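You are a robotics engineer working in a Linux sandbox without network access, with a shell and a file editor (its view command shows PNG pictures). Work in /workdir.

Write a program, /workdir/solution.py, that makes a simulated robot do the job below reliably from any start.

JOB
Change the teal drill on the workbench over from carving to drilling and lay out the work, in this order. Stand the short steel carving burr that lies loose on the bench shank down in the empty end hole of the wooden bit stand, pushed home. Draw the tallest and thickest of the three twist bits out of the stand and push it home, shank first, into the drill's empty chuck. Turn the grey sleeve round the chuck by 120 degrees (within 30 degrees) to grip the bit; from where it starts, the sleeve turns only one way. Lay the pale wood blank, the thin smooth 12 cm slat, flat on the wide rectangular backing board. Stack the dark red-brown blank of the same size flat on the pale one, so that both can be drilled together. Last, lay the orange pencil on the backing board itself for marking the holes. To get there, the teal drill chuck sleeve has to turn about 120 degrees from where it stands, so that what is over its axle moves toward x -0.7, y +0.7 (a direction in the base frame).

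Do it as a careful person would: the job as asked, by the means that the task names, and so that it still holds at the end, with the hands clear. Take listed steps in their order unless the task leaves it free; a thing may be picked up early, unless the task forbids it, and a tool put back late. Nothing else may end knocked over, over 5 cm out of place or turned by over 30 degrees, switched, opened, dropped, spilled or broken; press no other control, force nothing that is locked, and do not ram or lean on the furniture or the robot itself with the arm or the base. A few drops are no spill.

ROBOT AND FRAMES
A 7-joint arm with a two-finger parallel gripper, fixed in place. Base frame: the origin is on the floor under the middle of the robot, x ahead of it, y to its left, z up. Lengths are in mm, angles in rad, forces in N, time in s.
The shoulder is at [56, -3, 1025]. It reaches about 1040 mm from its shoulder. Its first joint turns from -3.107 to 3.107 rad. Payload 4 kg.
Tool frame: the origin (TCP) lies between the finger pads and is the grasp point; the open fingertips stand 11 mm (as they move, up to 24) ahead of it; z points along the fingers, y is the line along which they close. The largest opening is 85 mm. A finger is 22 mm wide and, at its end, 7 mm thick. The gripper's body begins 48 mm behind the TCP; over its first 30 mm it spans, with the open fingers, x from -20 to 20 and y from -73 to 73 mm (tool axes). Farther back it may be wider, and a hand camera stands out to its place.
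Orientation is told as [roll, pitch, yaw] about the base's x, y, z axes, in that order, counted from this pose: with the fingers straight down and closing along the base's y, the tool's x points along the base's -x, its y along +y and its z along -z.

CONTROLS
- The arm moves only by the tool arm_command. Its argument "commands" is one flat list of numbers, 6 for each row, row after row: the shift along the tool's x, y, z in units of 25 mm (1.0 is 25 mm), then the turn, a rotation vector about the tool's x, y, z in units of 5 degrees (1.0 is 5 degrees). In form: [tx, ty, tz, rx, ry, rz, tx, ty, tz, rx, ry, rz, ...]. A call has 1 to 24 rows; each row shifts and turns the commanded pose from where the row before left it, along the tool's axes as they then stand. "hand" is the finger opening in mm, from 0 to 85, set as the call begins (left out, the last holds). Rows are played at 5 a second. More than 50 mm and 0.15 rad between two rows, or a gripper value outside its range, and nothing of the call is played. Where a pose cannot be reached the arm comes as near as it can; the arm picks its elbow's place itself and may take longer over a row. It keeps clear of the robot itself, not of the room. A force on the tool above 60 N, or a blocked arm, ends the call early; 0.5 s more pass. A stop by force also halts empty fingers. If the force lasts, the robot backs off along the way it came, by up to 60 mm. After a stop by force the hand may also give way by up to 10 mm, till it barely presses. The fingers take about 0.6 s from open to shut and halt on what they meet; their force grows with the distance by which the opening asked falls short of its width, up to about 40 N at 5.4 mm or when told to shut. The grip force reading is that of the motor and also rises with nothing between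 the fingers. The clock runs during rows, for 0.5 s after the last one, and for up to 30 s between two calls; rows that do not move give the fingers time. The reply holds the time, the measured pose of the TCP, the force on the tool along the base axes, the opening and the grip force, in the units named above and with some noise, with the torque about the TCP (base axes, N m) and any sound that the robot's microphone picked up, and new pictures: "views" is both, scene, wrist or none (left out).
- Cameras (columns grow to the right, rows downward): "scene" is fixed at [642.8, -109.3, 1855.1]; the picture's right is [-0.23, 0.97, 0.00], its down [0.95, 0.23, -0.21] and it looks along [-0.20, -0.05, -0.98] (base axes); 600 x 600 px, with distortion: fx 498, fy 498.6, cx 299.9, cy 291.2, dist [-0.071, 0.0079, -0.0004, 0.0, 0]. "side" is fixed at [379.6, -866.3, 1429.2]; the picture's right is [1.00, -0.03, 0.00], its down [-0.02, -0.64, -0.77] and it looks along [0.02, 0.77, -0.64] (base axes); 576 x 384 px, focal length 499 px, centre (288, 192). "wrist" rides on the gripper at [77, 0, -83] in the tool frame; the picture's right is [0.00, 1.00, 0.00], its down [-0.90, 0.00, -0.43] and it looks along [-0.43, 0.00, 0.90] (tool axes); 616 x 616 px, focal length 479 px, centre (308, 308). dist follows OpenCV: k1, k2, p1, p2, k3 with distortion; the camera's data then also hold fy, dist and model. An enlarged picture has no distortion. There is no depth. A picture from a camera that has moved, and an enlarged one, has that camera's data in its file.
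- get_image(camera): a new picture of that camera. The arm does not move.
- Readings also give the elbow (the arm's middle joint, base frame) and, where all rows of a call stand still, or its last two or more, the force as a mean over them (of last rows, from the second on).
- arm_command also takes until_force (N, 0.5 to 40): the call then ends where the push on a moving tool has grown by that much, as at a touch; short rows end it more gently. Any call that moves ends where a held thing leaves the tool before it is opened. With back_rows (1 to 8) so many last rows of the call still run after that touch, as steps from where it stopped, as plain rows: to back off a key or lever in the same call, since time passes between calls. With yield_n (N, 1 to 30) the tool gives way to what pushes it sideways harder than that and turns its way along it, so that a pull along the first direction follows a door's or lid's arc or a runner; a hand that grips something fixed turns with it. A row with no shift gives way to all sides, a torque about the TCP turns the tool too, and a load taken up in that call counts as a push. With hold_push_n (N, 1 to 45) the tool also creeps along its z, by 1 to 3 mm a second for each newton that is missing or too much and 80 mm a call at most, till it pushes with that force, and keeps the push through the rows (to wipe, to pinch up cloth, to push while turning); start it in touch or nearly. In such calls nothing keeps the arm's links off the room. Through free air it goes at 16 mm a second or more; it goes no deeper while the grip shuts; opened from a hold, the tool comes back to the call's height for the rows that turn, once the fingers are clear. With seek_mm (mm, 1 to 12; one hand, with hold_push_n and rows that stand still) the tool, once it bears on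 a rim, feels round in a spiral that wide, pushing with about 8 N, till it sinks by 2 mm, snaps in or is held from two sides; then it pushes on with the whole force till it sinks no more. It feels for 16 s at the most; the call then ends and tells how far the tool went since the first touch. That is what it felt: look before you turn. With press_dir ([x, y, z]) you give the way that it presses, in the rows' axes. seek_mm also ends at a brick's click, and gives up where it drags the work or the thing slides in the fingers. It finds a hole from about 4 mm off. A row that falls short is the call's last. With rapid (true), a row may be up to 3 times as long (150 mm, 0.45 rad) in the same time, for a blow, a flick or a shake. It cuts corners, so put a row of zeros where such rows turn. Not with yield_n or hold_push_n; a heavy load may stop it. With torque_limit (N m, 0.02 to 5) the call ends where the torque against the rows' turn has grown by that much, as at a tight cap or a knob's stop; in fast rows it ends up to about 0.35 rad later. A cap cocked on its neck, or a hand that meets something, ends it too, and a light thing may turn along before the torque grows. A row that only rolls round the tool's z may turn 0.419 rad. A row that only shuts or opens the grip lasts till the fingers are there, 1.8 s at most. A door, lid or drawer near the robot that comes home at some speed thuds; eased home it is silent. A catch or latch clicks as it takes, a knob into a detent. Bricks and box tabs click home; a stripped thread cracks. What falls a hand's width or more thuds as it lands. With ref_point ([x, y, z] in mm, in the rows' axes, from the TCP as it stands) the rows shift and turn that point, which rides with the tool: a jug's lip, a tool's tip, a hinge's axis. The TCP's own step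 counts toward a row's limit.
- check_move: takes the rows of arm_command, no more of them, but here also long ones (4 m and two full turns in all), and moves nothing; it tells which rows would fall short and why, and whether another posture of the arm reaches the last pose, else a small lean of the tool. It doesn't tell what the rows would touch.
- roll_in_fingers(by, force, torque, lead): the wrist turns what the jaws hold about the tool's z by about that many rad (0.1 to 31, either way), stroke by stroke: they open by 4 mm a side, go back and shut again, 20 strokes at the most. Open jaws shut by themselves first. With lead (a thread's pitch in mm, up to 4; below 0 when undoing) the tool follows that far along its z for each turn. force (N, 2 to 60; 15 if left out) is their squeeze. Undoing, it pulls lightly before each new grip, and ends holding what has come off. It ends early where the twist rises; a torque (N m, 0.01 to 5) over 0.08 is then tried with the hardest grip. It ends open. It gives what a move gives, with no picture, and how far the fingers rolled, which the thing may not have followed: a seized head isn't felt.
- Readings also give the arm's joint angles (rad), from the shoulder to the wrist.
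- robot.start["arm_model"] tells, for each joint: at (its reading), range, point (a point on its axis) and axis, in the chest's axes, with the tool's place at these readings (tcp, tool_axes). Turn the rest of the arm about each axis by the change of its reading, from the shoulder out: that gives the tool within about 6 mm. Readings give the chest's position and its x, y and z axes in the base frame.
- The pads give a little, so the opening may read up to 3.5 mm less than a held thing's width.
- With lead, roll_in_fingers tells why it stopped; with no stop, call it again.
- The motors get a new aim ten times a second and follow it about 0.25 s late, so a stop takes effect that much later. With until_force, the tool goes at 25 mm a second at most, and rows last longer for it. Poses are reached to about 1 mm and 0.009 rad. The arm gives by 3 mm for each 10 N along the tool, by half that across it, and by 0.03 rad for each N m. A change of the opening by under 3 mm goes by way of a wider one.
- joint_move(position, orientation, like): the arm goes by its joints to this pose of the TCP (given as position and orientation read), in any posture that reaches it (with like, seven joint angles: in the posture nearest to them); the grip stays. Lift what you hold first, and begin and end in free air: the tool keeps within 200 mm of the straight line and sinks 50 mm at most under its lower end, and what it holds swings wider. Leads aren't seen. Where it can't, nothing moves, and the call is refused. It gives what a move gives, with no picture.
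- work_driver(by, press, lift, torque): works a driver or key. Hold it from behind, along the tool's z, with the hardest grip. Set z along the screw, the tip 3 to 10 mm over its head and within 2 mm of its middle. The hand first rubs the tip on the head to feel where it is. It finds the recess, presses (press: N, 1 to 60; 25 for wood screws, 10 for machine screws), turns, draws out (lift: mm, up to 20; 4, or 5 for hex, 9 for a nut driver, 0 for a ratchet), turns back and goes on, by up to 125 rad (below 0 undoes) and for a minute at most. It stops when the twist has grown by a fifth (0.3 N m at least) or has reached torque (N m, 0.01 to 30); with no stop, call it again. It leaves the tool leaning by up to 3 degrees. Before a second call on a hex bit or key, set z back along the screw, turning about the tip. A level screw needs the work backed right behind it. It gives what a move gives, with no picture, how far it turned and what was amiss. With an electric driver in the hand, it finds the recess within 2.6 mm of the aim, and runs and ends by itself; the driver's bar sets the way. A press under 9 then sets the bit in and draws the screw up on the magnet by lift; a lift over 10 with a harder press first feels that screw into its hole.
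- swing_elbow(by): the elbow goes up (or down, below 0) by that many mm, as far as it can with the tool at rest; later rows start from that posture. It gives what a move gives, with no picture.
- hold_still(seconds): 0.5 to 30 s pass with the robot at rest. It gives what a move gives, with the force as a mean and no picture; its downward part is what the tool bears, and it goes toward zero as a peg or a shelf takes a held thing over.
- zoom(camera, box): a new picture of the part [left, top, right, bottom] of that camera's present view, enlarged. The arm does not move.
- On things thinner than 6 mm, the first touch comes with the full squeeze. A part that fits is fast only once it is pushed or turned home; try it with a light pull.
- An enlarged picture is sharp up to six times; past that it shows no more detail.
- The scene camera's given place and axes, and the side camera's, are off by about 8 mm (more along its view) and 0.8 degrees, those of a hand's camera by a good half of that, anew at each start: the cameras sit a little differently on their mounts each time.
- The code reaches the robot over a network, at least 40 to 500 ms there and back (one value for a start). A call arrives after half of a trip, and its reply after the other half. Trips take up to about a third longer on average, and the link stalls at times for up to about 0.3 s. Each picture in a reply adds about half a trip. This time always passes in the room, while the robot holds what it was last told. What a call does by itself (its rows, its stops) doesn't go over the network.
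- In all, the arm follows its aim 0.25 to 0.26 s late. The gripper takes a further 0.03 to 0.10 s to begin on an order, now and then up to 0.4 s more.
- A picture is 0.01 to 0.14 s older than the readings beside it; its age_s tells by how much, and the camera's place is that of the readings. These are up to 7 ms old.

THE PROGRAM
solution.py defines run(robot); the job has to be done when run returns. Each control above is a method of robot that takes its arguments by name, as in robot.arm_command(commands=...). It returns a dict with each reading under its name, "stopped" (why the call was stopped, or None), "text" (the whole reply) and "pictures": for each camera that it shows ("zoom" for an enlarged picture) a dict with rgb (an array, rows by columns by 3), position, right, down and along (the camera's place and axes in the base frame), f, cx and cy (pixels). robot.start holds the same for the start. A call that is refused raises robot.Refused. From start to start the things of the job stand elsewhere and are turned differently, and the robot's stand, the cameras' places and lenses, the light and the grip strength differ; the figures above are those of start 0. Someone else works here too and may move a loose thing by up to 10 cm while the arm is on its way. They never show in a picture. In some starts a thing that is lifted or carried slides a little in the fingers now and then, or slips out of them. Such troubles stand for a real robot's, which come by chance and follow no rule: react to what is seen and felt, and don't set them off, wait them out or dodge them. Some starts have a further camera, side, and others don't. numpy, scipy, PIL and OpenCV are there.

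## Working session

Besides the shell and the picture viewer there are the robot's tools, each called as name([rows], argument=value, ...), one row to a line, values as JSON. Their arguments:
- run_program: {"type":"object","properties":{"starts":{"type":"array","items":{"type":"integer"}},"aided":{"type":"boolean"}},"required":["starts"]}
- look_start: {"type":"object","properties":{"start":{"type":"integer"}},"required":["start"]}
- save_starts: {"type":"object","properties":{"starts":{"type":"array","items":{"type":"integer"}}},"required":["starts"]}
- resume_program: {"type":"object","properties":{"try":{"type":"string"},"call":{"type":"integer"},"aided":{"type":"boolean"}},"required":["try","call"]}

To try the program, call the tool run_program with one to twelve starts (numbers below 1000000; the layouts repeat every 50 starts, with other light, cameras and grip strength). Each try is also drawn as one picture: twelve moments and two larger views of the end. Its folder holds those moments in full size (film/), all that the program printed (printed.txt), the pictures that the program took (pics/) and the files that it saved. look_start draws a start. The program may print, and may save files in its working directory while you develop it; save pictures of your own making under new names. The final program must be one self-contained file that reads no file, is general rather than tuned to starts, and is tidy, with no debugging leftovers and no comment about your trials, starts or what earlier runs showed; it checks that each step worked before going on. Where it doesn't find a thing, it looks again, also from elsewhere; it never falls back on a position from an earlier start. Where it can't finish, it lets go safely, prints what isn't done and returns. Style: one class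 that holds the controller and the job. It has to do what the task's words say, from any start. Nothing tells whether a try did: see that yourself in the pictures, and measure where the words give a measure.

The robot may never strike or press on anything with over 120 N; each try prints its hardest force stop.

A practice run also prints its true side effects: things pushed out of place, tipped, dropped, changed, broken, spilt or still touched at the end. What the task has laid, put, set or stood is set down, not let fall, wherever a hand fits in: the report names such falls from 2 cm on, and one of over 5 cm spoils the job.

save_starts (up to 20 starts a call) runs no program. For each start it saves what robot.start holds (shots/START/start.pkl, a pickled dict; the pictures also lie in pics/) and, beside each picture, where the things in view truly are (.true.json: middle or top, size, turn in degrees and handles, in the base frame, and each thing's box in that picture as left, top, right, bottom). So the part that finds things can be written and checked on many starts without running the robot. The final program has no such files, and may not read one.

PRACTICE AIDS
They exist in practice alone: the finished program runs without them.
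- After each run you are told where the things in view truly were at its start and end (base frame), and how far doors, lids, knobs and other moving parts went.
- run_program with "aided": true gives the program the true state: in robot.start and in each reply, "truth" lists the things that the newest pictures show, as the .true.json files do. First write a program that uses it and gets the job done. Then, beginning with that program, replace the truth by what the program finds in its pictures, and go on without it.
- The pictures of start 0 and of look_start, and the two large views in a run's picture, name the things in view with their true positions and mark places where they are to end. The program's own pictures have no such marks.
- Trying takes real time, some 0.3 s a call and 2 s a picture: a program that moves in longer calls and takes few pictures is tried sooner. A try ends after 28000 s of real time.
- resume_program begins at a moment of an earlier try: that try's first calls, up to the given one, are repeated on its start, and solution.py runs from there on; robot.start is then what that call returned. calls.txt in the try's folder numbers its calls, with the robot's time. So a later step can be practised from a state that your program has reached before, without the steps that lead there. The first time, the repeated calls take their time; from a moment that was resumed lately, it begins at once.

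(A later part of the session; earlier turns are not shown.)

run_program(starts=[57,80,2,36,37,20,22,27,31,1], aided=true)

```text
start 57: the program ran to its end; ended at 590 s after 315 calls; force stops 0; side effects: none; picture: runs/014_start57/film.png
truly, at the start (base frame, mm): carving burr middle [90.0, -354.0, 803.0], turned 28.0 degrees; fourth stand hole top [188.0, -430.0, 808.0], turned -90.0 degrees; thick drill bit middle [216.0, -430.0, 857.0], turned 180.0 degrees; teal drill chuck mouth top [54.0, -554.0, 835.0], turned 89.0 degrees; teal drill chuck sleeve middle [41.0, -554.0, 835.0], turned to 0.0 degrees (shut 0.0, open 240.0); pale wood blank middle [200.0, -516.0, 809.0], turned 23.0 degrees; backing board top [500.0, -560.0, 822.0], turned -90.0 degrees; dark wood blank middle [663.0, -412.0, 809.0], turned -49.0 degrees; orange pencil middle [803.0, -384.0, 803.0], turned 48.0 degrees; medium drill bit middle [244.0, -430.0, 852.0], turned 180.0 degrees; thin drill bit middle [272.0, -430.0, 847.0], turned 180.0 degrees; teal drill chuck middle [51.0, -554.0, 835.0], turned to 0.0 degrees (shut 0.0, open 360.0); wooden bit stand middle [230.0, -430.0, 817.0], turned 180.0 degrees; teal drill middle [-97.0, -630.0, 827.0], turned 0.0 degrees; wood paring middle [260.0, -670.0, 802.0], turned -60.0 degrees; teal drill trigger middle [-137.0, -618.0, 828.0], slid to -0.0 (shut 0.0, open 9.0)
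truly, at the end (base frame, mm): fourth stand hole top [187.0, -430.0, 808.0], turned -90.0 degrees; teal drill chuck mouth top [54.0, -555.0, 835.0], turned 88.0 degrees; teal drill chuck sleeve middle [41.0, -554.0, 835.0], turned to 119.4 degrees (shut 0.0, open 240.0); pale wood blank middle [400.0, -539.0, 831.0], turned 0.0 degrees; backing board top [500.0, -560.0, 822.0], turned -90.0 degrees; dark wood blank middle [401.0, -538.0, 849.0], turned 0.0 degrees; orange pencil middle [586.0, -559.0, 825.0], turned 20.0 degrees; backing board middle [500.0, -560.0, 811.0], turned 180.0 degrees; wood paring middle [610.0, -665.0, 802.0], turned 10.0 degrees; sanding block middle [690.0, -730.0, 815.0], turned 180.0 degrees; open polish tin middle [540.0, -835.0, 814.0], turned -90.0 degrees; wood paring middle [830.0, -510.0, 802.0], turned -30.0 degrees; medium drill bit middle [243.0, -430.0, 852.0], turned 180.0 degrees; polishing block middle [730.0, -830.0, 814.0], turned -170.0 degrees; wooden bit stand middle [229.0, -430.0, 817.0], turned 180.0 degrees; paint brush middle [370.0, -830.0, 808.0], turned 180.0 degrees
truly, parts that move: teal drill chuck sleeve turns from 0 (shut) to 240 (open) degrees: 0 at the start, 0 to 119.4 on the way, 119.4 at the end; teal drill chuck turns from 0 (shut) to 360 (open) degrees: 0 at the start, 0 to 0.1 on the way, -0 at the end; teal drill trigger slides from 0 (shut) to 9 (open) mm: -0 at the start, -0 to -0 on the way, -0 at the end; middle bench drawer slides from 0 (shut) to 360 (open) mm: 0 at the start, 0 to 0 on the way, 0 at the end; teal drill direction switch slides from 0 (shut) to 6 (open) mm: -0 at the start, -0 to -0 on the way, -0 at the end; teal drill lock button slides from 0 (shut) to 4 (open) mm: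 -0 at the start, -0 to -0 on the way, -0 at the end; right bench drawer slides from 0 (shut) to 360 (open) mm: 0 at the start, 0 to 0 on the way, 0 at the end; vice jaw slides from -30 (shut) to 15 (open) mm: 0 at the start, 0 to 0 on the way, 0 at the end
The job is done.
calls 316 cpu 62

start 80: the program ran to its end; ended at 585 s after 324 calls; force stops 0; side effects: none; picture: runs/014_start80/film.png
truly, at the start (base frame, mm): carving burr middle [90.0, -404.0, 803.0], turned 28.0 degrees; fourth stand hole top [188.0, -480.0, 808.0], turned -90.0 degrees; thick drill bit middle [216.0, -480.0, 857.0], turned 180.0 degrees; teal drill chuck mouth top [54.0, -604.0, 835.0], turned 89.0 degrees; teal drill chuck sleeve middle [41.0, -604.0, 835.0], turned to 0.0 degrees (shut 0.0, open 240.0); pale wood blank middle [359.0, -322.0, 809.0], turned 28.0 degrees; backing board top [500.0, -610.0, 822.0], turned -90.0 degrees; dark wood blank middle [518.0, -367.0, 809.0], turned 60.0 degrees; orange pencil middle [797.0, -381.0, 803.0], turned 77.0 degrees; medium drill bit middle [244.0, -480.0, 852.0], turned 180.0 degrees; teal drill chuck middle [51.0, -604.0, 835.0], turned to 0.0 degrees (shut 0.0, open 360.0); wooden bit stand middle [230.0, -480.0, 817.0], turned 180.0 degrees; thin drill bit middle [272.0, -480.0, 847.0], turned 180.0 degrees; teal drill middle [-97.0, -680.0, 827.0], turned 0.0 degrees; teal drill trigger middle [-137.0, -668.0, 828.0], slid to -0.0 (shut 0.0, open 9.0); wood paring middle [260.0, -720.0, 802.0], turned -60.0 degrees
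truly, at the end (base frame, mm): carving burr middle [187.0, -481.0, 834.0], turned 7.0 degrees; fourth stand hole top [188.0, -480.0, 808.0], turned -90.0 degrees; thick drill bit middle [103.0, -606.0, 832.0], turned 65.0 degrees; teal drill chuck mouth top [54.0, -605.0, 835.0], turned 88.0 degrees; teal drill chuck sleeve middle [41.0, -605.0, 835.0], turned to 118.7 degrees (shut 0.0, open 240.0); pale wood blank middle [401.0, -609.0, 831.0], turned 0.0 degrees; backing board top [500.0, -610.0, 822.0], turned -90.0 degrees; dark wood blank middle [402.0, -609.0, 849.0], turned 1.0 degrees; orange pencil middle [553.0, -610.0, 825.0], turned 180.0 degrees; backing board middle [500.0, -610.0, 811.0], turned 180.0 degrees; wood paring middle [610.0, -715.0, 802.0], turned 10.0 degrees; sanding block middle [690.0, -780.0, 815.0], turned 180.0 degrees; thin drill bit middle [272.0, -480.0, 847.0], turned -180.0 degrees; medium drill bit middle [244.0, -480.0, 852.0], turned -180.0 degrees; open polish tin middle [540.0, -885.0, 814.0], turned -90.0 degrees; wood paring middle [830.0, -560.0, 802.0], turned -30.0 degrees
truly, parts that move: teal drill chuck sleeve turns from 0 (shut) to 240 (open) degrees: 0 at the start, 0 to 118.8 on the way, 118.7 at the end; teal drill chuck turns from 0 (shut) to 360 (open) degrees: 0 at the start, 0 to 0.3 on the way, 0.2 at the end; teal drill trigger slides from 0 (shut) to 9 (open) mm: -0 at the start, -0 to -0 on the way, -0 at the end; middle bench drawer slides from 0 (shut) to 360 (open) mm: 0 at the start, 0 to 0 on the way, 0 at the end; teal drill direction switch slides from 0 (shut) to 6 (open) mm: -0 at the start, -0 to -0 on the way, -0 at the end; teal drill lock button slides from 0 (shut) to 4 (open) mm: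 -0 at the start, -0 to -0 on the way, -0 at the end; vice jaw slides from -30 (shut) to 15 (open) mm: 0 at the start, 0 to 0 on the way, 0 at the end; vice screw bar turns from -2700 (shut) to 1350 (open) degrees: 0 at the start, 0 to 0 on the way, 0 at the end
lay_pencil: the pencil is no longer where it was
The job is done.
calls 325 cpu 62

start 2: the program ran to its end; ended at 541 s after 301 calls; force stops 0; side effects: none; picture: runs/014_start2/film.png
truly, at the start (base frame, mm): carving burr middle [40.0, -404.0, 803.0], turned 28.0 degrees; fourth stand hole top [138.0, -480.0, 808.0], turned -90.0 degrees; thick drill bit middle [166.0, -480.0, 857.0], turned 180.0 degrees; teal drill chuck mouth top [4.0, -604.0, 835.0], turned 89.0 degrees; teal drill chuck sleeve middle [-9.0, -604.0, 835.0], turned to 0.0 degrees (shut 0.0, open 240.0); pale wood blank middle [444.0, -308.0, 809.0], turned -166.0 degrees; backing board top [450.0, -610.0, 822.0], turned -90.0 degrees; dark wood blank middle [646.0, -410.0, 809.0], turned 168.0 degrees; orange pencil middle [755.0, -494.0, 803.0], turned 14.0 degrees; thin drill bit middle [222.0, -480.0, 847.0], turned 180.0 degrees; medium drill bit middle [194.0, -480.0, 852.0], turned 180.0 degrees; wooden bit stand middle [180.0, -480.0, 817.0], turned 180.0 degrees
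truly, at the end (base frame, mm): carving burr middle [138.0, -479.0, 834.0], turned -1.0 degrees; fourth stand hole top [138.0, -480.0, 808.0], turned -90.0 degrees; thick drill bit middle [53.0, -606.0, 832.0], turned 83.0 degrees; teal drill chuck mouth top [3.0, -605.0, 835.0], turned 88.0 degrees; teal drill chuck sleeve middle [-9.0, -605.0, 835.0], turned to 119.0 degrees (shut 0.0, open 240.0); pale wood blank middle [349.0, -610.0, 831.0], turned -180.0 degrees; backing board top [450.0, -610.0, 822.0], turned -90.0 degrees; dark wood blank middle [350.0, -610.0, 849.0], turned 180.0 degrees; orange pencil middle [519.0, -610.0, 825.0], turned 0.0 degrees; backing board middle [450.0, -610.0, 811.0], turned 180.0 degrees; wood paring middle [560.0, -715.0, 802.0], turned 10.0 degrees; sanding block middle [640.0, -780.0, 815.0], turned 180.0 degrees; thin drill bit middle [222.0, -480.0, 847.0], turned 180.0 degrees; medium drill bit middle [194.0, -480.0, 852.0], turned 180.0 degrees; open polish tin middle [490.0, -885.0, 814.0], turned -90.0 degrees; wood paring middle [210.0, -720.0, 802.0], turned -60.0 degrees
truly, parts that move: teal drill chuck sleeve turns from 0 (shut) to 240 (open) degrees: 0 at the start, 0 to 119 on the way, 119 at the end; teal drill chuck turns from 0 (shut) to 360 (open) degrees: 0 at the start, -0.1 to 0 on the way, -0.1 at the end; middle bench drawer slides from 0 (shut) to 360 (open) mm: 0 at the start, 0 to 0 on the way, 0 at the end; teal drill direction switch slides from 0 (shut) to 6 (open) mm: -0 at the start, -0 to -0 on the way, -0 at the end; teal drill trigger slides from 0 (shut) to 9 (open) mm: -0 at the start, -0 to -0 on the way, -0 at the end; teal drill lock button slides from 0 (shut) to 4 (open) mm: -0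 at the start, -0 to -0 on the way, -0 at the end; vice jaw slides from -30 (shut) to 15 (open) mm: 0 at the start, 0 to 0 on the way, 0 at the end; vice screw bar turns from -2700 (shut) to 1350 (open) degrees: 0 at the start, 0 to 0 on the way, 0 at the end
The job is done.
calls 302 cpu 54

start 36: the program ran to its end; ended at 627 s after 322 calls; force stops 0; side effects: none; picture: runs/014_start36/film.png
truly, at the start (base frame, mm): carving burr middle [454.0, 40.0, 803.0], turned 118.0 degrees; fourth stand hole top [530.0, 138.0, 808.0], turned 0.0 degrees; thick drill bit middle [530.0, 166.0, 857.0], turned -90.0 degrees; teal drill chuck mouth top [654.0, 4.0, 835.0], turned 179.0 degrees; teal drill chuck sleeve middle [654.0, -9.0, 835.0], turned to 0.0 degrees (shut 0.0, open 240.0); pale wood blank middle [478.0, 301.0, 809.0], turned 9.0 degrees; backing board top [660.0, 450.0, 822.0], turned 0.0 degrees; dark wood blank middle [435.0, 517.0, 809.0], turned -81.0 degrees; orange pencil middle [547.0, 749.0, 803.0], turned -120.0 degrees; thin drill bit middle [530.0, 222.0, 847.0], turned -90.0 degrees; medium drill bit middle [530.0, 194.0, 852.0], turned -90.0 degrees
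truly, at the end (base frame, mm): carving burr middle [531.0, 138.0, 834.0], turned 96.0 degrees; fourth stand hole top [530.0, 138.0, 808.0], turned 0.0 degrees; thick drill bit middle [655.0, 53.0, 832.0], turned 154.0 degrees; teal drill chuck mouth top [655.0, 4.0, 835.0], turned 178.0 degrees; teal drill chuck sleeve middle [654.0, -9.0, 835.0], turned to 119.2 degrees (shut 0.0, open 240.0); pale wood blank middle [661.0, 350.0, 831.0], turned -90.0 degrees; backing board top [660.0, 450.0, 822.0], turned 0.0 degrees; dark wood blank middle [661.0, 350.0, 849.0], turned -90.0 degrees; orange pencil middle [659.0, 500.0, 825.0], turned -90.0 degrees; backing board middle [660.0, 450.0, 811.0], turned -90.0 degrees; wood paring middle [765.0, 560.0, 802.0], turned 100.0 degrees; sanding block middle [830.0, 640.0, 815.0], turned -90.0 degrees; thin drill bit middle [530.0, 222.0, 847.0], turned -90.0 degrees; medium drill bit middle [530.0, 194.0, 852.0], turned -90.0 degrees; open polish tin middle [935.0, 490.0, 814.0], turned 0.0 degrees; wood paring middle [770.0, 210.0, 802.0], turned 30.0 degrees
truly, parts that move: teal drill chuck sleeve turns from 0 (shut) to 240 (open) degrees: 0 at the start, 0 to 119.3 on the way, 119.2 at the end; teal drill chuck turns from 0 (shut) to 360 (open) degrees: 0 at the start, -0.1 to 0 on the way, -0.1 at the end; middle bench drawer slides from 0 (shut) to 360 (open) mm: 0 at the start, 0 to 0 on the way, 0 at the end; teal drill direction switch slides from 0 (shut) to 6 (open) mm: -0 at the start, -0 to -0 on the way, -0 at the end; teal drill trigger slides from 0 (shut) to 9 (open) mm: -0 at the start, -0 to -0 on the way, -0 at the end; teal drill lock button slides from 0 (shut) to 4 (open) mm: -0 at the start,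 -0 to -0 on the way, -0 at the end; vice jaw slides from -30 (shut) to 15 (open) mm: 0 at the start, 0 to 0 on the way, 0 at the end; vice screw bar turns from -2700 (shut) to 1350 (open) degrees: 0 at the start, 0 to 0 on the way, 0 at the end
stack_dark: the dark blank is no longer where it was
The job is done.
calls 323 cpu 59

start 37: the program ran to its end; ended at 720 s after 344 calls; force stops 0; side effects: none; picture: runs/014_start37/film.png
truly, at the start (base frame, mm): carving burr middle [90.0, -404.0, 803.0], turned 28.0 degrees; fourth stand hole top [188.0, -480.0, 808.0], turned -90.0 degrees; thick drill bit middle [216.0, -480.0, 857.0], turned 180.0 degrees; teal drill chuck mouth top [54.0, -604.0, 835.0], turned 89.0 degrees; teal drill chuck sleeve middle [41.0, -604.0, 835.0], turned to 0.0 degrees (shut 0.0, open 240.0); pale wood blank middle [178.0, -393.0, 809.0], turned -30.0 degrees; backing board top [500.0, -610.0, 822.0], turned -90.0 degrees; dark wood blank middle [741.0, -465.0, 809.0], turned -6.0 degrees; orange pencil middle [782.0, -306.0, 803.0], turned 20.0 degrees; medium drill bit middle [244.0, -480.0, 852.0], turned 180.0 degrees; thin drill bit middle [272.0, -480.0, 847.0], turned 180.0 degrees; wooden bit stand middle [230.0, -480.0, 817.0], turned 180.0 degrees
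truly, at the end (base frame, mm): carving burr middle [189.0, -479.0, 834.0], turned 9.0 degrees; fourth stand hole top [188.0, -480.0, 808.0], turned -90.0 degrees; thick drill bit middle [103.0, -607.0, 832.0], turned 80.0 degrees; teal drill chuck mouth top [54.0, -606.0, 835.0], turned 88.0 degrees; teal drill chuck sleeve middle [41.0, -605.0, 835.0], turned to 119.2 degrees (shut 0.0, open 240.0); pale wood blank middle [398.0, -611.0, 831.0], turned 0.0 degrees; backing board top [500.0, -610.0, 822.0], turned -90.0 degrees; dark wood blank middle [398.0, -611.0, 849.0], turned 0.0 degrees; orange pencil middle [568.0, -614.0, 825.0], turned -20.0 degrees; backing board middle [500.0, -610.0, 811.0], turned 180.0 degrees; wood paring middle [610.0, -715.0, 802.0], turned 10.0 degrees; sanding block middle [690.0, -780.0, 815.0], turned 180.0 degrees; medium drill bit middle [244.0, -480.0, 852.0], turned 180.0 degrees; open polish tin middle [540.0, -885.0, 814.0], turned -90.0 degrees; wood paring middle [830.0, -560.0, 802.0], turned -30.0 degrees; wood paring middle [260.0, -720.0, 802.0], turned -60.0 degrees
truly, parts that move: teal drill chuck sleeve turns from 0 (shut) to 240 (open) degrees: 0 at the start, 0 to 119.4 on the way, 119.2 at the end; teal drill chuck turns from 0 (shut) to 360 (open) degrees: 0 at the start, -0.1 to 0 on the way, -0.1 at the end; teal drill direction switch slides from 0 (shut) to 6 (open) mm: -0 at the start, -0 to -0 on the way, -0 at the end; teal drill trigger slides from 0 (shut) to 9 (open) mm: -0 at the start, -0 to -0 on the way, -0 at the end; middle bench drawer slides from 0 (shut) to 360 (open) mm: 0 at the start, 0 to 0 on the way, 0 at the end; teal drill lock button slides from 0 (shut) to 4 (open) mm: -0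 at the start, -0 to -0 on the way, -0 at the end; vice screw bar turns from -2700 (shut) to 1350 (open) degrees: 0 at the start, 0 to 0 on the way, 0 at the end; vice jaw slides from -30 (shut) to 15 (open) mm: 0 at the start, 0 to 0 on the way, 0 at the end
stand_burr: it is not clear which end hole is empty
The job is done.
calls 345 cpu 66

start 20: the program ran to its end; ended at 552 s after 294 calls; force stops 0; side effects: none; picture: runs/014_start20/film.png
truly, at the start (base frame, mm): carving burr middle [40.0, -354.0, 803.0], turned 28.0 degrees; fourth stand hole top [138.0, -430.0, 808.0], turned -90.0 degrees; thick drill bit middle [166.0, -430.0, 857.0], turned 180.0 degrees; teal drill chuck mouth top [4.0, -554.0, 835.0], turned 89.0 degrees; teal drill chuck sleeve middle [-9.0, -554.0, 835.0], turned to 0.0 degrees (shut 0.0, open 240.0); pale wood blank middle [323.0, -399.0, 809.0], turned 15.0 degrees; backing board top [450.0, -560.0, 822.0], turned -90.0 degrees; dark wood blank middle [478.0, -361.0, 809.0], turned -11.0 degrees; orange pencil middle [629.0, -347.0, 803.0], turned -73.0 degrees; thin drill bit middle [222.0, -430.0, 847.0], turned 180.0 degrees; medium drill bit middle [194.0, -430.0, 852.0], turned 180.0 degrees; wooden bit stand middle [180.0, -430.0, 817.0], turned 180.0 degrees; backing board middle [450.0, -560.0, 811.0], turned 180.0 degrees
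truly, at the end (base frame, mm): carving burr middle [138.0, -430.0, 834.0], turned -16.0 degrees; fourth stand hole top [138.0, -430.0, 808.0], turned -90.0 degrees; thick drill bit middle [53.0, -555.0, 832.0], turned 64.0 degrees; teal drill chuck mouth top [4.0, -555.0, 835.0], turned 88.0 degrees; teal drill chuck sleeve middle [-9.0, -554.0, 835.0], turned to 119.1 degrees (shut 0.0, open 240.0); pale wood blank middle [352.0, -560.0, 831.0], turned 0.0 degrees; backing board top [450.0, -560.0, 822.0], turned -90.0 degrees; dark wood blank middle [352.0, -561.0, 849.0], turned 0.0 degrees; orange pencil middle [519.0, -563.0, 825.0], turned -20.0 degrees; backing board middle [450.0, -560.0, 811.0], turned 180.0 degrees; wood paring middle [560.0, -665.0, 802.0], turned 10.0 degrees; sanding block middle [640.0, -730.0, 815.0], turned 180.0 degrees; thin drill bit middle [222.0, -430.0, 847.0], turned 180.0 degrees; medium drill bit middle [194.0, -430.0, 852.0], turned 180.0 degrees; open polish tin middle [490.0, -835.0, 814.0], turned -90.0 degrees; wood paring middle [210.0, -670.0, 802.0], turned -60.0 degrees
truly, parts that move: teal drill chuck sleeve turns from 0 (shut) to 240 (open) degrees: 0 at the start, 0 to 119.1 on the way, 119.1 at the end; teal drill chuck turns from 0 (shut) to 360 (open) degrees: 0 at the start, 0 to 0.3 on the way, 0.2 at the end; teal drill direction switch slides from 0 (shut) to 6 (open) mm: -0 at the start, -0 to -0 on the way, -0 at the end; teal drill trigger slides from 0 (shut) to 9 (open) mm: -0 at the start, -0 to -0 on the way, -0 at the end; teal drill lock button slides from 0 (shut) to 4 (open) mm: -0 at the start, -0 to -0 on the way, -0 at the end; vice jaw slides from -30 (shut) to 15 (open) mm: 0 at the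 start, 0 to 0 on the way, 0 at the end; vice screw bar turns from -2700 (shut) to 1350 (open) degrees: 0 at the start, 0 to 0 on the way, 0 at the end
The job is done.
calls 295 cpu 57

start 22: the program ran to its end; ended at 936 s after 525 calls; force stops 0; side effects: none; picture: runs/014_start22/film.png
truly, at the start (base frame, mm): carving burr middle [40.0, -404.0, 803.0], turned 28.0 degrees; fourth stand hole top [138.0, -480.0, 808.0], turned -90.0 degrees; thick drill bit middle [166.0, -480.0, 857.0], turned 180.0 degrees; teal drill chuck mouth top [4.0, -604.0, 835.0], turned 89.0 degrees; teal drill chuck sleeve middle [-9.0, -604.0, 835.0], turned to 0.0 degrees (shut 0.0, open 240.0); pale wood blank middle [168.0, -378.0, 809.0], turned 129.0 degrees; backing board top [450.0, -610.0, 822.0], turned -90.0 degrees; dark wood blank middle [367.0, -323.0, 809.0], turned 16.0 degrees; orange pencil middle [621.0, -328.0, 803.0], turned -130.0 degrees; medium drill bit middle [194.0, -480.0, 852.0], turned -180.0 degrees; thin drill bit middle [222.0, -480.0, 847.0], turned 180.0 degrees; wooden bit stand middle [180.0, -480.0, 817.0], turned 180.0 degrees; teal drill chuck middle [1.0, -604.0, 835.0], turned to 0.0 degrees (shut 0.0, open 360.0); backing board middle [450.0, -610.0, 811.0], turned -180.0 degrees; middle bench drawer middle [180.0, -482.0, 656.0], slid to 0.0 (shut 0.0, open 360.0); wood paring middle [210.0, -720.0, 802.0], turned -60.0 degrees
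truly, at the end (base frame, mm): carving burr middle [138.0, -480.0, 834.0], turned -6.0 degrees; fourth stand hole top [138.0, -479.0, 808.0], turned -90.0 degrees; thick drill bit middle [52.0, -605.0, 832.0], turned 80.0 degrees; teal drill chuck mouth top [2.0, -604.0, 835.0], turned 89.0 degrees; teal drill chuck sleeve middle [-11.0, -604.0, 835.0], turned to 119.5 degrees (shut 0.0, open 240.0); pale wood blank middle [349.0, -610.0, 831.0], turned -180.0 degrees; backing board top [450.0, -610.0, 822.0], turned -90.0 degrees; dark wood blank middle [348.0, -611.0, 849.0], turned 0.0 degrees; orange pencil middle [502.0, -589.0, 825.0], turned 180.0 degrees; backing board middle [450.0, -610.0, 811.0], turned -180.0 degrees; wood paring middle [560.0, -715.0, 802.0], turned 10.0 degrees; thin drill bit middle [222.0, -480.0, 847.0], turned 180.0 degrees; sanding block middle [640.0, -780.0, 815.0], turned 180.0 degrees; medium drill bit middle [194.0, -479.0, 852.0], turned 180.0 degrees; open polish tin middle [490.0, -885.0, 814.0], turned -90.0 degrees; wood paring middle [780.0, -560.0, 802.0], turned -30.0 degrees
truly, parts that move: teal drill chuck sleeve turns from 0 (shut) to 240 (open) degrees: 0 at the start, 0 to 119.5 on the way, 119.5 at the end; teal drill chuck turns from 0 (shut) to 360 (open) degrees: 0 at the start, -0.1 to 0 on the way, -0.1 at the end; middle bench drawer slides from 0 (shut) to 360 (open) mm: 0 at the start, 0 to 0 on the way, 0 at the end; teal drill direction switch slides from 0 (shut) to 6 (open) mm: -0 at the start, -0 to -0 on the way, -0 at the end; teal drill trigger slides from 0 (shut) to 9 (open) mm: -0 at the start, -0 to -0 on the way, -0 at the end; teal drill lock button slides from 0 (shut) to 4 (open)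 mm: -0 at the start, -0 to -0 on the way, -0 at the end; vice screw bar turns from -2700 (shut) to 1350 (open) degrees: 0 at the start, 0 to 0 on the way, 0 at the end; vice jaw slides from -30 (shut) to 15 (open) mm: 0 at the start, 0 to 0 on the way, 0 at the end
chuck_bit: something is in the hand's way
chuck_bit: the arm cannot reach it
The job is done.
calls 526 cpu 128

start 27: the program ran to its end; ended at 531 s after 306 calls; force stops 0; side effects: none; picture: runs/014_start27/film.png
truly, at the start (base frame, mm): carving burr middle [40.0, -354.0, 803.0], turned 28.0 degrees; fourth stand hole top [138.0, -430.0, 808.0], turned -90.0 degrees; thick drill bit middle [166.0, -430.0, 857.0], turned 180.0 degrees; teal drill chuck mouth top [4.0, -554.0, 835.0], turned 89.0 degrees; teal drill chuck sleeve middle [-9.0, -554.0, 835.0], turned to 0.0 degrees (shut 0.0, open 240.0); pale wood blank middle [307.0, -318.0, 809.0], turned 154.0 degrees; backing board top [450.0, -560.0, 822.0], turned -90.0 degrees; dark wood blank middle [464.0, -294.0, 809.0], turned -23.0 degrees; orange pencil middle [611.0, -306.0, 803.0], turned -141.0 degrees; medium drill bit middle [194.0, -430.0, 852.0], turned 180.0 degrees; thin drill bit middle [222.0, -430.0, 847.0], turned 180.0 degrees; wooden bit stand middle [180.0, -430.0, 817.0], turned 180.0 degrees; teal drill chuck middle [1.0, -554.0, 835.0], turned to 0.0 degrees (shut 0.0, open 360.0); backing board middle [450.0, -560.0, 811.0], turned 180.0 degrees; wood paring middle [210.0, -670.0, 802.0], turned -60.0 degrees; middle bench drawer middle [180.0, -432.0, 656.0], slid to 0.0 (shut 0.0, open 360.0)
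truly, at the end (base frame, mm): carving burr middle [139.0, -431.0, 834.0], turned -11.0 degrees; fourth stand hole top [138.0, -430.0, 808.0], turned -90.0 degrees; thick drill bit middle [53.0, -554.0, 832.0], turned 64.0 degrees; teal drill chuck mouth top [4.0, -554.0, 835.0], turned 89.0 degrees; teal drill chuck sleeve middle [-9.0, -554.0, 835.0], turned to 119.5 degrees (shut 0.0, open 240.0); pale wood blank middle [350.0, -560.0, 831.0], turned -180.0 degrees; backing board top [450.0, -560.0, 822.0], turned -90.0 degrees; dark wood blank middle [349.0, -561.0, 849.0], turned 0.0 degrees; orange pencil middle [501.0, -540.0, 825.0], turned 180.0 degrees; backing board middle [450.0, -560.0, 811.0], turned 180.0 degrees; wood paring middle [560.0, -665.0, 802.0], turned 10.0 degrees; sanding block middle [640.0, -730.0, 815.0], turned 180.0 degrees; wood paring middle [780.0, -510.0, 802.0], turned -30.0 degrees; medium drill bit middle [194.0, -430.0, 852.0], turned 180.0 degrees; open polish tin middle [490.0, -835.0, 814.0], turned -90.0 degrees; wooden bit stand middle [180.0, -430.0, 817.0], turned 180.0 degrees
truly, parts that move: teal drill chuck sleeve turns from 0 (shut) to 240 (open) degrees: 0 at the start, 0 to 119.5 on the way, 119.5 at the end; teal drill chuck turns from 0 (shut) to 360 (open) degrees: 0 at the start, 0 to 0.3 on the way, 0.2 at the end; middle bench drawer slides from 0 (shut) to 360 (open) mm: 0 at the start, 0 to 0 on the way, 0 at the end; teal drill direction switch slides from 0 (shut) to 6 (open) mm: -0 at the start, -0 to -0 on the way, -0 at the end; teal drill trigger slides from 0 (shut) to 9 (open) mm: -0 at the start, -0 to -0 on the way, -0 at the end; teal drill lock button slides from 0 (shut) to 4 (open) mm: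 -0 at the start, -0 to -0 on the way, -0 at the end; vice screw bar turns from -2700 (shut) to 1350 (open) degrees: 0 at the start, 0 to 0 on the way, 0 at the end; vice jaw slides from -30 (shut) to 15 (open) mm: 0 at the start, 0 to 0 on the way, 0 at the end
The job is done.
calls 307 cpu 57

start 31: the program ran to its end; ended at 578 s after 318 calls; force stops 0; side effects: none; picture: runs/014_start31/film.png
truly, at the start (base frame, mm): carving burr middle [40.0, -404.0, 803.0], turned 28.0 degrees; fourth stand hole top [138.0, -480.0, 808.0], turned -90.0 degrees; thick drill bit middle [166.0, -480.0, 857.0], turned 180.0 degrees; teal drill chuck mouth top [4.0, -604.0, 835.0], turned 89.0 degrees; teal drill chuck sleeve middle [-9.0, -604.0, 835.0], turned to 0.0 degrees (shut 0.0, open 240.0); pale wood blank middle [340.0, -317.0, 809.0], turned 64.0 degrees; backing board top [450.0, -610.0, 822.0], turned -90.0 degrees; dark wood blank middle [397.0, -483.0, 809.0], turned 180.0 degrees; orange pencil middle [707.0, -308.0, 803.0], turned -146.0 degrees; teal drill chuck middle [1.0, -604.0, 835.0], turned to 0.0 degrees (shut 0.0, open 360.0); teal drill middle [-147.0, -680.0, 827.0], turned 0.0 degrees; medium drill bit middle [194.0, -480.0, 852.0], turned 180.0 degrees; teal drill direction switch middle [-180.0, -646.0, 827.0], slid to -0.0 (shut 0.0, open 6.0); wooden bit stand middle [180.0, -480.0, 817.0], turned 180.0 degrees; thin drill bit middle [222.0, -480.0, 847.0], turned 180.0 degrees; teal drill trigger middle [-187.0, -668.0, 828.0], slid to -0.0 (shut 0.0, open 9.0)
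truly, at the end (base frame, mm): carving burr middle [138.0, -480.0, 834.0], turned 6.0 degrees; fourth stand hole top [138.0, -480.0, 808.0], turned -90.0 degrees; thick drill bit middle [53.0, -606.0, 832.0], turned 16.0 degrees; teal drill chuck mouth top [4.0, -604.0, 835.0], turned 88.0 degrees; teal drill chuck sleeve middle [-9.0, -604.0, 835.0], turned to 119.6 degrees (shut 0.0, open 240.0); pale wood blank middle [349.0, -610.0, 831.0], turned 0.0 degrees; backing board top [450.0, -610.0, 822.0], turned -90.0 degrees; dark wood blank middle [349.0, -609.0, 849.0], turned 180.0 degrees; orange pencil middle [502.0, -590.0, 825.0], turned -180.0 degrees; backing board middle [450.0, -610.0, 811.0], turned 180.0 degrees; wood paring middle [560.0, -715.0, 802.0], turned 10.0 degrees; sanding block middle [640.0, -780.0, 815.0], turned 180.0 degrees; medium drill bit middle [194.0, -480.0, 852.0], turned 180.0 degrees; open polish tin middle [490.0, -885.0, 814.0], turned -90.0 degrees; wood paring middle [780.0, -560.0, 802.0], turned -30.0 degrees; wooden bit stand middle [180.0, -480.0, 817.0], turned 180.0 degrees
truly, parts that move: teal drill chuck sleeve turns from 0 (shut) to 240 (open) degrees: 0 at the start, 0 to 119.6 on the way, 119.6 at the end; teal drill chuck turns from 0 (shut) to 360 (open) degrees: 0 at the start, -0.1 to 0 on the way, -0.1 at the end; teal drill direction switch slides from 0 (shut) to 6 (open) mm: -0 at the start, -0 to -0 on the way, -0 at the end; teal drill trigger slides from 0 (shut) to 9 (open) mm: -0 at the start, -0 to -0 on the way, -0 at the end; middle bench drawer slides from 0 (shut) to 360 (open) mm: 0 at the start, 0 to 0 on the way, 0 at the end; teal drill lock button slides from 0 (shut) to 4 (open) mm: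 -0 at the start, -0 to -0 on the way, -0 at the end; vice screw bar turns from -2700 (shut) to 1350 (open) degrees: 0 at the start, 0 to 0 on the way, 0 at the end; vice jaw slides from -30 (shut) to 15 (open) mm: 0 at the start, 0 to 0 on the way, 0 at the end
The job is done.
calls 319 cpu 65

start 1: the program ran to its end; ended at 551 s after 304 calls; force stops 0; side effects: none; picture: runs/014_start1/film.png
truly, at the start (base frame, mm): carving burr middle [279.0, -292.0, 803.0], turned 73.0 degrees; fourth stand hole top [402.0, -277.0, 808.0], turned -45.0 degrees; thick drill bit middle [422.0, -257.0, 857.0], turned -135.0 degrees; teal drill chuck mouth top [394.0, -459.0, 835.0], turned 134.0 degrees; teal drill chuck sleeve middle [385.0, -468.0, 835.0], turned to 0.0 degrees (shut 0.0, open 240.0); pale wood blank middle [314.0, -138.0, 809.0], turned -13.0 degrees; backing board top [714.0, -148.0, 822.0], turned -45.0 degrees; dark wood blank middle [628.0, -44.0, 809.0], turned 56.0 degrees; orange pencil middle [443.0, 53.0, 803.0], turned 41.0 degrees; medium drill bit middle [441.0, -237.0, 852.0], turned -135.0 degrees; thin drill bit middle [461.0, -218.0, 847.0], turned -135.0 degrees; wooden bit stand middle [431.0, -247.0, 817.0], turned -135.0 degrees; teal drill chuck middle [393.0, -461.0, 835.0], turned to 0.0 degrees (shut 0.0, open 360.0); wood paring middle [622.0, -396.0, 802.0], turned -15.0 degrees; teal drill middle [342.0, -620.0, 827.0], turned 45.0 degrees; backing board middle [714.0, -148.0, 811.0], turned -135.0 degrees
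truly, at the end (base frame, mm): carving burr middle [402.0, -277.0, 834.0], turned 37.0 degrees; fourth stand hole top [402.0, -277.0, 808.0], turned -45.0 degrees; thick drill bit middle [432.0, -426.0, 832.0], turned 61.0 degrees; teal drill chuck mouth top [396.0, -460.0, 835.0], turned 133.0 degrees; teal drill chuck sleeve middle [386.0, -469.0, 835.0], turned to 120.0 degrees (shut 0.0, open 240.0); pale wood blank middle [645.0, -218.0, 831.0], turned -135.0 degrees; backing board top [714.0, -148.0, 822.0], turned -45.0 degrees; dark wood blank middle [645.0, -218.0, 849.0], turned 45.0 degrees; orange pencil middle [749.0, -84.0, 825.0], turned 45.0 degrees; backing board middle [714.0, -148.0, 811.0], turned -135.0 degrees; wood paring middle [866.0, -145.0, 802.0], turned 55.0 degrees; sanding block middle [969.0, -134.0, 815.0], turned -135.0 degrees; thin drill bit middle [461.0, -218.0, 847.0], turned -135.0 degrees; medium drill bit middle [442.0, -238.0, 852.0], turned -135.0 degrees; open polish tin middle [937.0, -314.0, 814.0], turned -45.0 degrees; wood paring middle [622.0, -396.0, 802.0], turned -15.0 degrees
truly, parts that move: teal drill chuck sleeve turns from 0 (shut) to 240 (open) degrees: 0 at the start, 0 to 120 on the way, 120 at the end; teal drill chuck turns from 0 (shut) to 360 (open) degrees: 0 at the start, -0.1 to 0 on the way, -0.1 at the end; middle bench drawer slides from 0 (shut) to 360 (open) mm: 0 at the start, 0 to 0 on the way, 0 at the end; teal drill direction switch slides from 0 (shut) to 6 (open) mm: -0 at the start, -0 to -0 on the way, -0 at the end; teal drill trigger slides from 0 (shut) to 9 (open) mm: -0 at the start, -0 to -0 on the way, -0 at the end; teal drill lock button slides from 0 (shut) to 4 (open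) mm: -0 at the start, -0 to -0 on the way, -0 at the end; right bench drawer slides from 0 (shut) to 360 (open) mm: 0 at the start, 0 to 0 on the way, 0 at the end; left bench drawer slides from 0 (shut) to 360 (open) mm: 0 at the start, 0 to 0 on the way, 0 at the end
The job is done.
calls 305 cpu 61
```

```bash
cd /workdir; sed -n '/STEP chuck_bit 0/,/STEP turn_sleeve/p' runs/014_start22/diag.txt | grep -vE "joint|get_image|zoom|'hand': 85|^  fit drill|^  fit stand|until_force.: 7.0.*/0.[01]  $" | cut -c1-200 | head -130
```

```text
STEP chuck_bit 0
find drill
  search drill wrist [(0.86, [-69.0, -612.0]), (0.55, [-168.0, -595.0]), (0.47, [41.0, -613.0]), (0.45, [-127.0, -625.0])] 1s
FOUND drill [ -52.  -603.9  835. ] [0. 0. 0.] (#91)
   #97 154.9 arm_c  [8.2, -578.4, 988.1] F[0.2, -1.1, 0.0] T[0.01, 0.02, 0.01] w84.8/0.1  
   #108 175.8 arm_c  [-28.7, -584.6, 988.7] F[0.4, 0.4, 0.3] T[0.01, -0.06, -0.05] w84.8/0.0  
CAL [-3.6  0.8 -5.6  0.9  1.9  3.2] 801.3
MEASURED drill [ 0.3 -0.2  1.2] (#115)
  stub 0.5
  stub 0.0
  stub 1.5
  stub 0.0
  stub 1.0
   #116 190.3 arm_c  [123.3, -607.0, 984.8] F[-0.1, -0.4, 0.0] T[-0.02, 0.01, 0.04] w84.8/0.2  
  stub 31.0
  stub 61.5
  stub 60.5
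  stub 53.5
find bit
  search bit scene [(0.44, [170.0, 115.0]), (0.43, [-202.0, -571.0]), (0.41, [822.0, -316.0]), (0.36, [826.0, -386.0])] 4s
  search bit scene [(0.45, [170.0, 115.0]), (0.44, [-198.0, -571.0]), (0.41, [822.0, -312.0]), (0.35, [826.0, -386.0])] 4s
  search bit scene [(0.44, [170.0, 117.0]), (0.44, [-204.0, -571.0]), (0.42, [822.0, -314.0]), (0.36, [826.0, -386.0])] 4s
  search bit wrist [(0.51, [-374.0, -712.0]), (0.34, [-177.0, -567.0]), (0.26, [-105.0, -568.0]), (0.23, [-355.0, -462.0])] 0s
  fit bit 1 (6, 2, 0, 0, 0, 4) 0.26 moved [-4.4 -0.6  0. ] [ 0.   0.  -2.2]
  fit bit 1 (6, 2, 0, 0, 0, 4) 0.18 moved [-4.   0.8  0. ] [ 0.   0.  -1.4]
  fit bit 1 (6, 2, 0, 0, 0, 4) 0.27 moved [-5.6 -4.7  0. ] [ 0.   0.  -2.1]
  fit bit 1 (6, 2, 0, 0, 0, 4) 0.19 moved [-5.2 -1.3  0. ] [0.  0.  7.1]
  fit bit 1 (6, 2, 0, 0, 0, 4) 0.26 moved [-4.4  3.3  0. ] [ 0.   0.  -2.5]
  fit bit 1 (6, 2, 0, 0, 0, 4) 0.18 moved [-4. -3.  0.] [ 0.   0.  -1.8]
  fit bit 1 (6, 2, 0, 0, 0, 4) 0.21 moved [-16.6   1.7   0. ] [0.  0.  0.1]
  fit bit 1 (6, 2, 0, 0, 0, 4) 0.23 moved [-7.1 -2.6  0. ] [0.  0.  2.5]
  fit bit 1 (6, 2, 0, 0, 0, 4) 0.21 moved [-16.6  -2.3   0. ] [0.  0.  0.1]
  fit bit 1 (6, 2, 0, 0, 0, 4) 0.23 moved [-7.1  1.4  0. ] [0.  0.  2.5]
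  fit bit 1 (6, 2, 0, 0, 0, 4) 0.20 moved [-13.6  -0.7   0. ] [0.  0.  1.3]
  fit bit 1 (6, 2, 0, 0, 0, 4) 0.15 moved [-0.4  0.5  0. ] [ 0.   0.  -0.1]
  search bit wrist [(0.26, [-191.0, -574.0]), (0.22, [-107.0, -684.0]), (0.21, [-75.0, -641.0]), (0.21, [-107.0, -450.0])] 0s
  search bit wrist [(0.2, [95.0, -34.0]), (0.2, [105.0, 203.0]), (0.18, [301.0, 2.0]), (0.17, [198.0, -32.0])] 0s
   #145 246.1 arm_c  [226.0, 137.8, 997.1] F[0.3, -0.7, 0.2] T[0.01, 0.0, 0.04] w84.8/0.0  
  search bit wrist [(0.2, [15.0, 193.0]), (0.18, [101.0, 193.0]), (0.16, [162.0, 190.0])] 0s
  search bit wrist [(0.22, [214.0, -513.0]), (0.2, [182.0, -449.0]), (0.19, [150.0, -645.0]), (0.19, [-10.0, -453.0])] 0s
   #155 269.9 arm_c  [-58.6, -495.1, 986.1] F[-0.2, 0.2, -0.3] T[0.01, 0.01, -0.02] w84.8/0.1  
  search bit wrist [(0.32, [217.0, -449.0]), (0.23, [192.0, -362.0]), (0.21, [46.0, -454.0]), (0.21, [-112.0, -449.0])] 0s
  fit bit 1 (6, 2, 0, 0, 0, 4) 0.26 moved [-5.4  0.4  0. ] [0.  0.  1.1]
  fit bit 1 (6, 2, 0, 0, 0, 4) 0.25 moved [-8.2 -0.6  0. ] [0.  0.  0.9]
  fit bit 1 (6, 2, 0, 0, 0, 4) 0.32 moved [-9.5  3.5  0. ] [0. 0. 0.]
  fit bit 1 (6, 2, 0, 0, 0, 4) 0.26 moved [-5.4 -3.9  0. ] [0. 0. 1.]
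  fit bit 1 (6, 2, 0, 0, 0, 4) 0.26 moved [-5.4  4.3  0. ] [0.  0.  1.1]
  fit bit 1 (6, 2, 0, 0, 0, 4) 0.25 moved [-8.2 -4.6  0. ] [0.  0.  0.9]
  search bit wrist [(0.25, [373.0, -550.0]), (0.22, [423.0, -541.0]), (0.22, [305.0, -456.0]), (0.21, [475.0, -448.0])] 0s
  search bit wrist [(0.23, [312.0, -457.0]), (0.22, [174.0, -200.0]), (0.2, [152.0, -449.0]), (0.2, [396.0, -345.0])] 0s
  search bit wrist [(0.34, [-110.0, -699.0]), (0.33, [-190.0, -576.0]), (0.23, [-133.0, -577.0]), (0.22, [-57.0, -665.0])] 0s
  fit bit 1 (6, 2, 0, 0, 0, 4) 0.28 moved [11.5 -4.3  0. ] [0.  0.  7.4]
  fit bit 1 (6, 2, 0, 0, 0, 4) 0.26 moved [-11.7   2.4   0. ] [0.  0.  1.3]
  fit bit 1 (6, 2, 0, 0, 0, 4) 0.20 moved [-4.4  2.4  0. ] [0.  0.  2.4]
  fit bit 1 (6, 2, 0, 0, 0, 4) 0.27 moved [ 4.4 -2.3  0. ] [0.  0.  1.8]
  fit bit 1 (6, 2, 0, 0, 0, 4) 0.26 moved [10. -2.  0.] [0.  0.  5.8]
  fit bit 1 (6, 2, 0, 0, 0, 4) 0.26 moved [-11.8  -1.5   0. ] [0.  0.  1.2]
  fit bit 1 (6, 2, 0, 0, 0, 4) 0.15 moved [3.2 3.1 0. ] [ 0.   0.  -5.8]
  fit bit 1 (6, 2, 0, 0, 0, 4) 0.43 moved [-17.8  -3.1   0. ] [0.  0.  9.4]
  fit bit 1 (6, 2, 0, 0, 0, 4) 0.15 moved [ 3.1 -0.8  0. ] [ 0.   0.  -5.8]
  fit bit 1 (6, 2, 0, 0, 0, 4) 0.44 moved [-17.6  -0.3   0. ] [0.  0.  7.7]
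  fit bit 1 (6, 2, 0, 0, 0, 4) 0.16 moved [-13.5  -3.3   0. ] [0.  0.  3.8]
  fit bit 1 (6, 2, 0, 0, 0, 4) 0.11 moved [-1.   0.7  0. ] [ 0.   0.  -6.3]
FOUND bit [-207.3 -579.6  804.3] [-382.6  -55.7  -52.7] (#174)
   #175 297.5 arm_c  [-255.0, -409.2, 986.0] F[-0.4, 0.6, 0.4] T[0.01, -0.02, 0.05] w84.8/0.0  
   #179 315.0 arm_c {'until_force': 7.0} [-183.1, -577.6, 879.0] F[-1.4, 0.4, 2.1] T[-0.1, -0.02, 0.01] w85.3/0.6 stopped in row 12: the force on the tool changed by as much  
SETBACK chuck_bit something is in the hand's way
   #180 316.4 arm_c  [-182.3, -575.8, 986.8] F[0.0, -0.4, -0.4] T[-0.01, 0.0, 0.01] w84.9/0.1  
STEP chuck_bit 1
find drill
  search drill wrist [(0.69, [-48.0, -604.0]), (0.5, [-168.0, -595.0]), (0.36, [34.0, -609.0]), (0.36, [-268.0, -597.0])] 1s
FOUND drill [ -50.7 -604.3  836.2] [ 1.3 -0.1  1.2] (#184)
   #190 328.3 arm_c  [-20.1, -578.3, 987.7] F[-0.3, 0.9, 0.0] T[-0.02, -0.01, -0.03] w84.9/0.1  
   #197 346.0 arm_c {'until_force': 7.0} [23.2, -594.0, 977.4] F[0.1, -0.5, 0.5] T[0.0, 0.02, 0.01] w84.9/0.2  
   #201 348.4 arm_c  [23.1, -593.9, 988.6] F[0.7, -0.4, -0.3] T[-0.02, 0.0, 0.0] w84.9/0.1  
CAL [-3.7  0.1 -4.8  0.3  1.7  2.9] 801.3
MEASURED drill [ 0.5 -0.1  1.3] (#208)
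  stub 0.0
  stub 0.0
  stub 0.0
  stub 1.5
  stub 0.0
find stand
   #209 362.1 arm_c  [-133.3, -606.8, 986.4] F[0.4, 0.1, -1.5] T[0.01, 0.01, -0.01] w84.9/0.0  
  search stand wrist [(1.03, [178.0, -484.0]), (0.44, [165.0, -390.0]), (0.2, [322.0, -551.0])] 0s
FOUND stand [ 180.1 -479.5  834.4] [ 0.1 -0.2  0.4] (#213)
   #219 375.8 arm_c  [195.1, -504.6, 987.9] F[0.3, 0.4, -0.4] T[-0.02, -0.02, -0.01] w84.9/0.2  
   #230 390.9 arm_c  [157.7, -461.0, 988.4] F[-0.6, -0.1, 0.1] T[-0.01, 0.01, -0.02] w84.9/0.1  
CAL [-3.5 -0.4 -5.4 -0.2  1.8  3.2] 801.4
MEASURED stand [ 0.3 -0.4  0.3] (#236)
   #237 406.0 arm_c  [248.1, -410.2, 986.5] F[0.4, 0.4, -0.4] T[-0.01, -0.03, 0.04] w84.9/0.0  
  stub 30.5
  stub 62.0
  stub 60.5
  stub 53.5
find bit
  search bit wrist [(0.36, [-138.0, -566.0]), (0.24, [-197.0, -568.0]), (0.2, [-108.0, -456.0]), (0.19, [-254.0, -729.0])] 0s
  fit bit 1 (6, 2, 0, 0, 0, 4) 0.20 moved [-3.6 -2.9  0. ] [0.  0.  0.4]
  fit bit 1 (6, 2, 0, 0, 0, 4) 0.05 moved [-1.4 -0.5  0. ] [ 0.   0.  -8.4]
  fit bit 1 (6, 2, 0, 0, 0, 4) 0.20 moved [-4.3 -3.5  0. ] [0.  0.  7.6]
  fit bit 1 (6, 2, 0, 0, 0, 4) 0.02 moved [ 3.6 -0.3  0. ] [ 0.   0.  -1.7]
  fit bit 1 (6, 2, 0, 0, 0, 4) 0.20 moved [-3.7  1.   0. ] [0.  0.  0.3]
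  fit bit 1 (6, 2, 0, 0, 0, 4) 0.02 moved [-0.3  0.2  0. ] [ 0.   0.  -4.6]
  fit bit 1 (6, 2, 0, 0, 0, 4) 0.16 moved [-3.7 -1.4  0. ] [0.  0.  0.6]
  fit bit 1 (6, 2, 0, 0, 0, 4) 0.16 moved [-3.3  2.5  0. ] [ 0.   0.  -1.5]
  fit bit 1 (6, 2, 0, 0, 0, 4) 0.17 moved [-4.7  0.7  0. ] [0.  0.  0.1]
  fit bit 1 (6, 2, 0, 0, 0, 4) 0.22 moved [ 5.5 -0.7  0. ] [0.  0.  0.5]
  fit bit 1 (6, 2, 0, 0, 0, 4) 0.16 moved [-3.7  2.6  0. ] [0.  0.  0.6]
  fit bit 1 (6, 2, 0, 0, 0, 4) 0.16 moved [-3.3 -1.4  0. ] [ 0.   0.  -1.5]
  search bit scene [(0.47, [825.0, -312.0]), (0.46, [170.0, 115.0]), (0.42, [-196.0, -571.0]), (0.4, [512.0, 187.0])] 4s
  search bit scene [(0.47, [170.0, 115.0]), (0.44, [-202.0, -571.0]), (0.44, [822.0, -314.0]), (0.37, [826.0, -386.0])] 4s
  search bit wrist [(0.28, [-191.0, -572.0]), (0.26, [-91.0, -672.0]), (0.21, [-76.0, -578.0]), (0.2, [-131.0, -572.0])] 0s
  fit bit 1 (6, 2, 0, 0, 0, 4) 0.22 moved [ 8.  -0.2  0. ] [ 0.   0.  -0.7]
  fit bit 1 (6, 2, 0, 0, 0, 4) 0.19 moved [-9.1 -5.2  0. ] [ 0.   0.  -7.8]
  fit bit 1 (6, 2, 0, 0, 0, 4) 0.25 moved [ 7.1 -0.8  0. ] [0.  0.  4.5]
  fit bit 1 (6, 2, 0, 0, 0, 4) 0.19 moved [-9.1 -1.2  0. ] [ 0.   0.  -7.9]
  fit bit 1 (6, 2, 0, 0, 0, 4) 0.25 moved [8.3 1.5 0. ] [ 0.   0.  -4.6]
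  fit bit 1 (6, 2, 0, 0, 0, 4) 0.10 moved [-7.1 -2.1  0. ] [ 0.   0.  -8.7]
  search bit wrist [(0.23, [151.0, 210.0]), (0.21, [100.0, 210.0]), (0.16, [287.0, 27.0]), (0.16, [191.0, 32.0])] 0s
  fit bit 1 (6, 2, 0, 0, 0, 4) 0.00 moved [-0.  0.  0.] [ 0.  0. -0.]
  fit bit 1 (6, 2, 0, 0, 0, 4) 0.00 moved [-0.  0.  0.] [ 0.  0. -0.]
  fit bit 1 (6, 2, 0, 0, 0, 4) 0.00 moved [-0.  0.  0.] [ 0.  0. -0.]
  fit bit 1 (6, 2, 0, 0, 0, 4) 0.00 moved [-0.  0.  0.] [ 0.  0. -0.]
  fit bit 1 (6, 2, 0, 0, 0, 4) 0.00 moved [-0.  0.  0.] [ 0.  0. -0.]
  fit bit 1 (6, 2, 0, 0, 0, 4) 0.00 moved [-0.  0.  0.] [ 0.  0. -0.]
  search bit wrist [(0.21, [15.0, 193.0]), (0.18, [101.0, 193.0]), (0.17, [162.0, 190.0]), (0.15, [152.0, -40.0])] 0s
  fit bit 1 (6, 2, 0, 0, 0, 4) 0.00 moved [-0.  0.  0.] [ 0.  0. -0.]
  fit bit 1 (6, 2, 0, 0, 0, 4) 0.00 moved [-0.  0.  0.] [ 0.  0. -0.]
  fit bit 1 (6, 2, 0, 0, 0, 4) 0.00 moved [-0.  0.  0.] [ 0.  0. -0.]
  fit bit 1 (6, 2, 0, 0, 0, 4) 0.00 moved [-0.  0.  0.] [ 0.  0. -0.]
```

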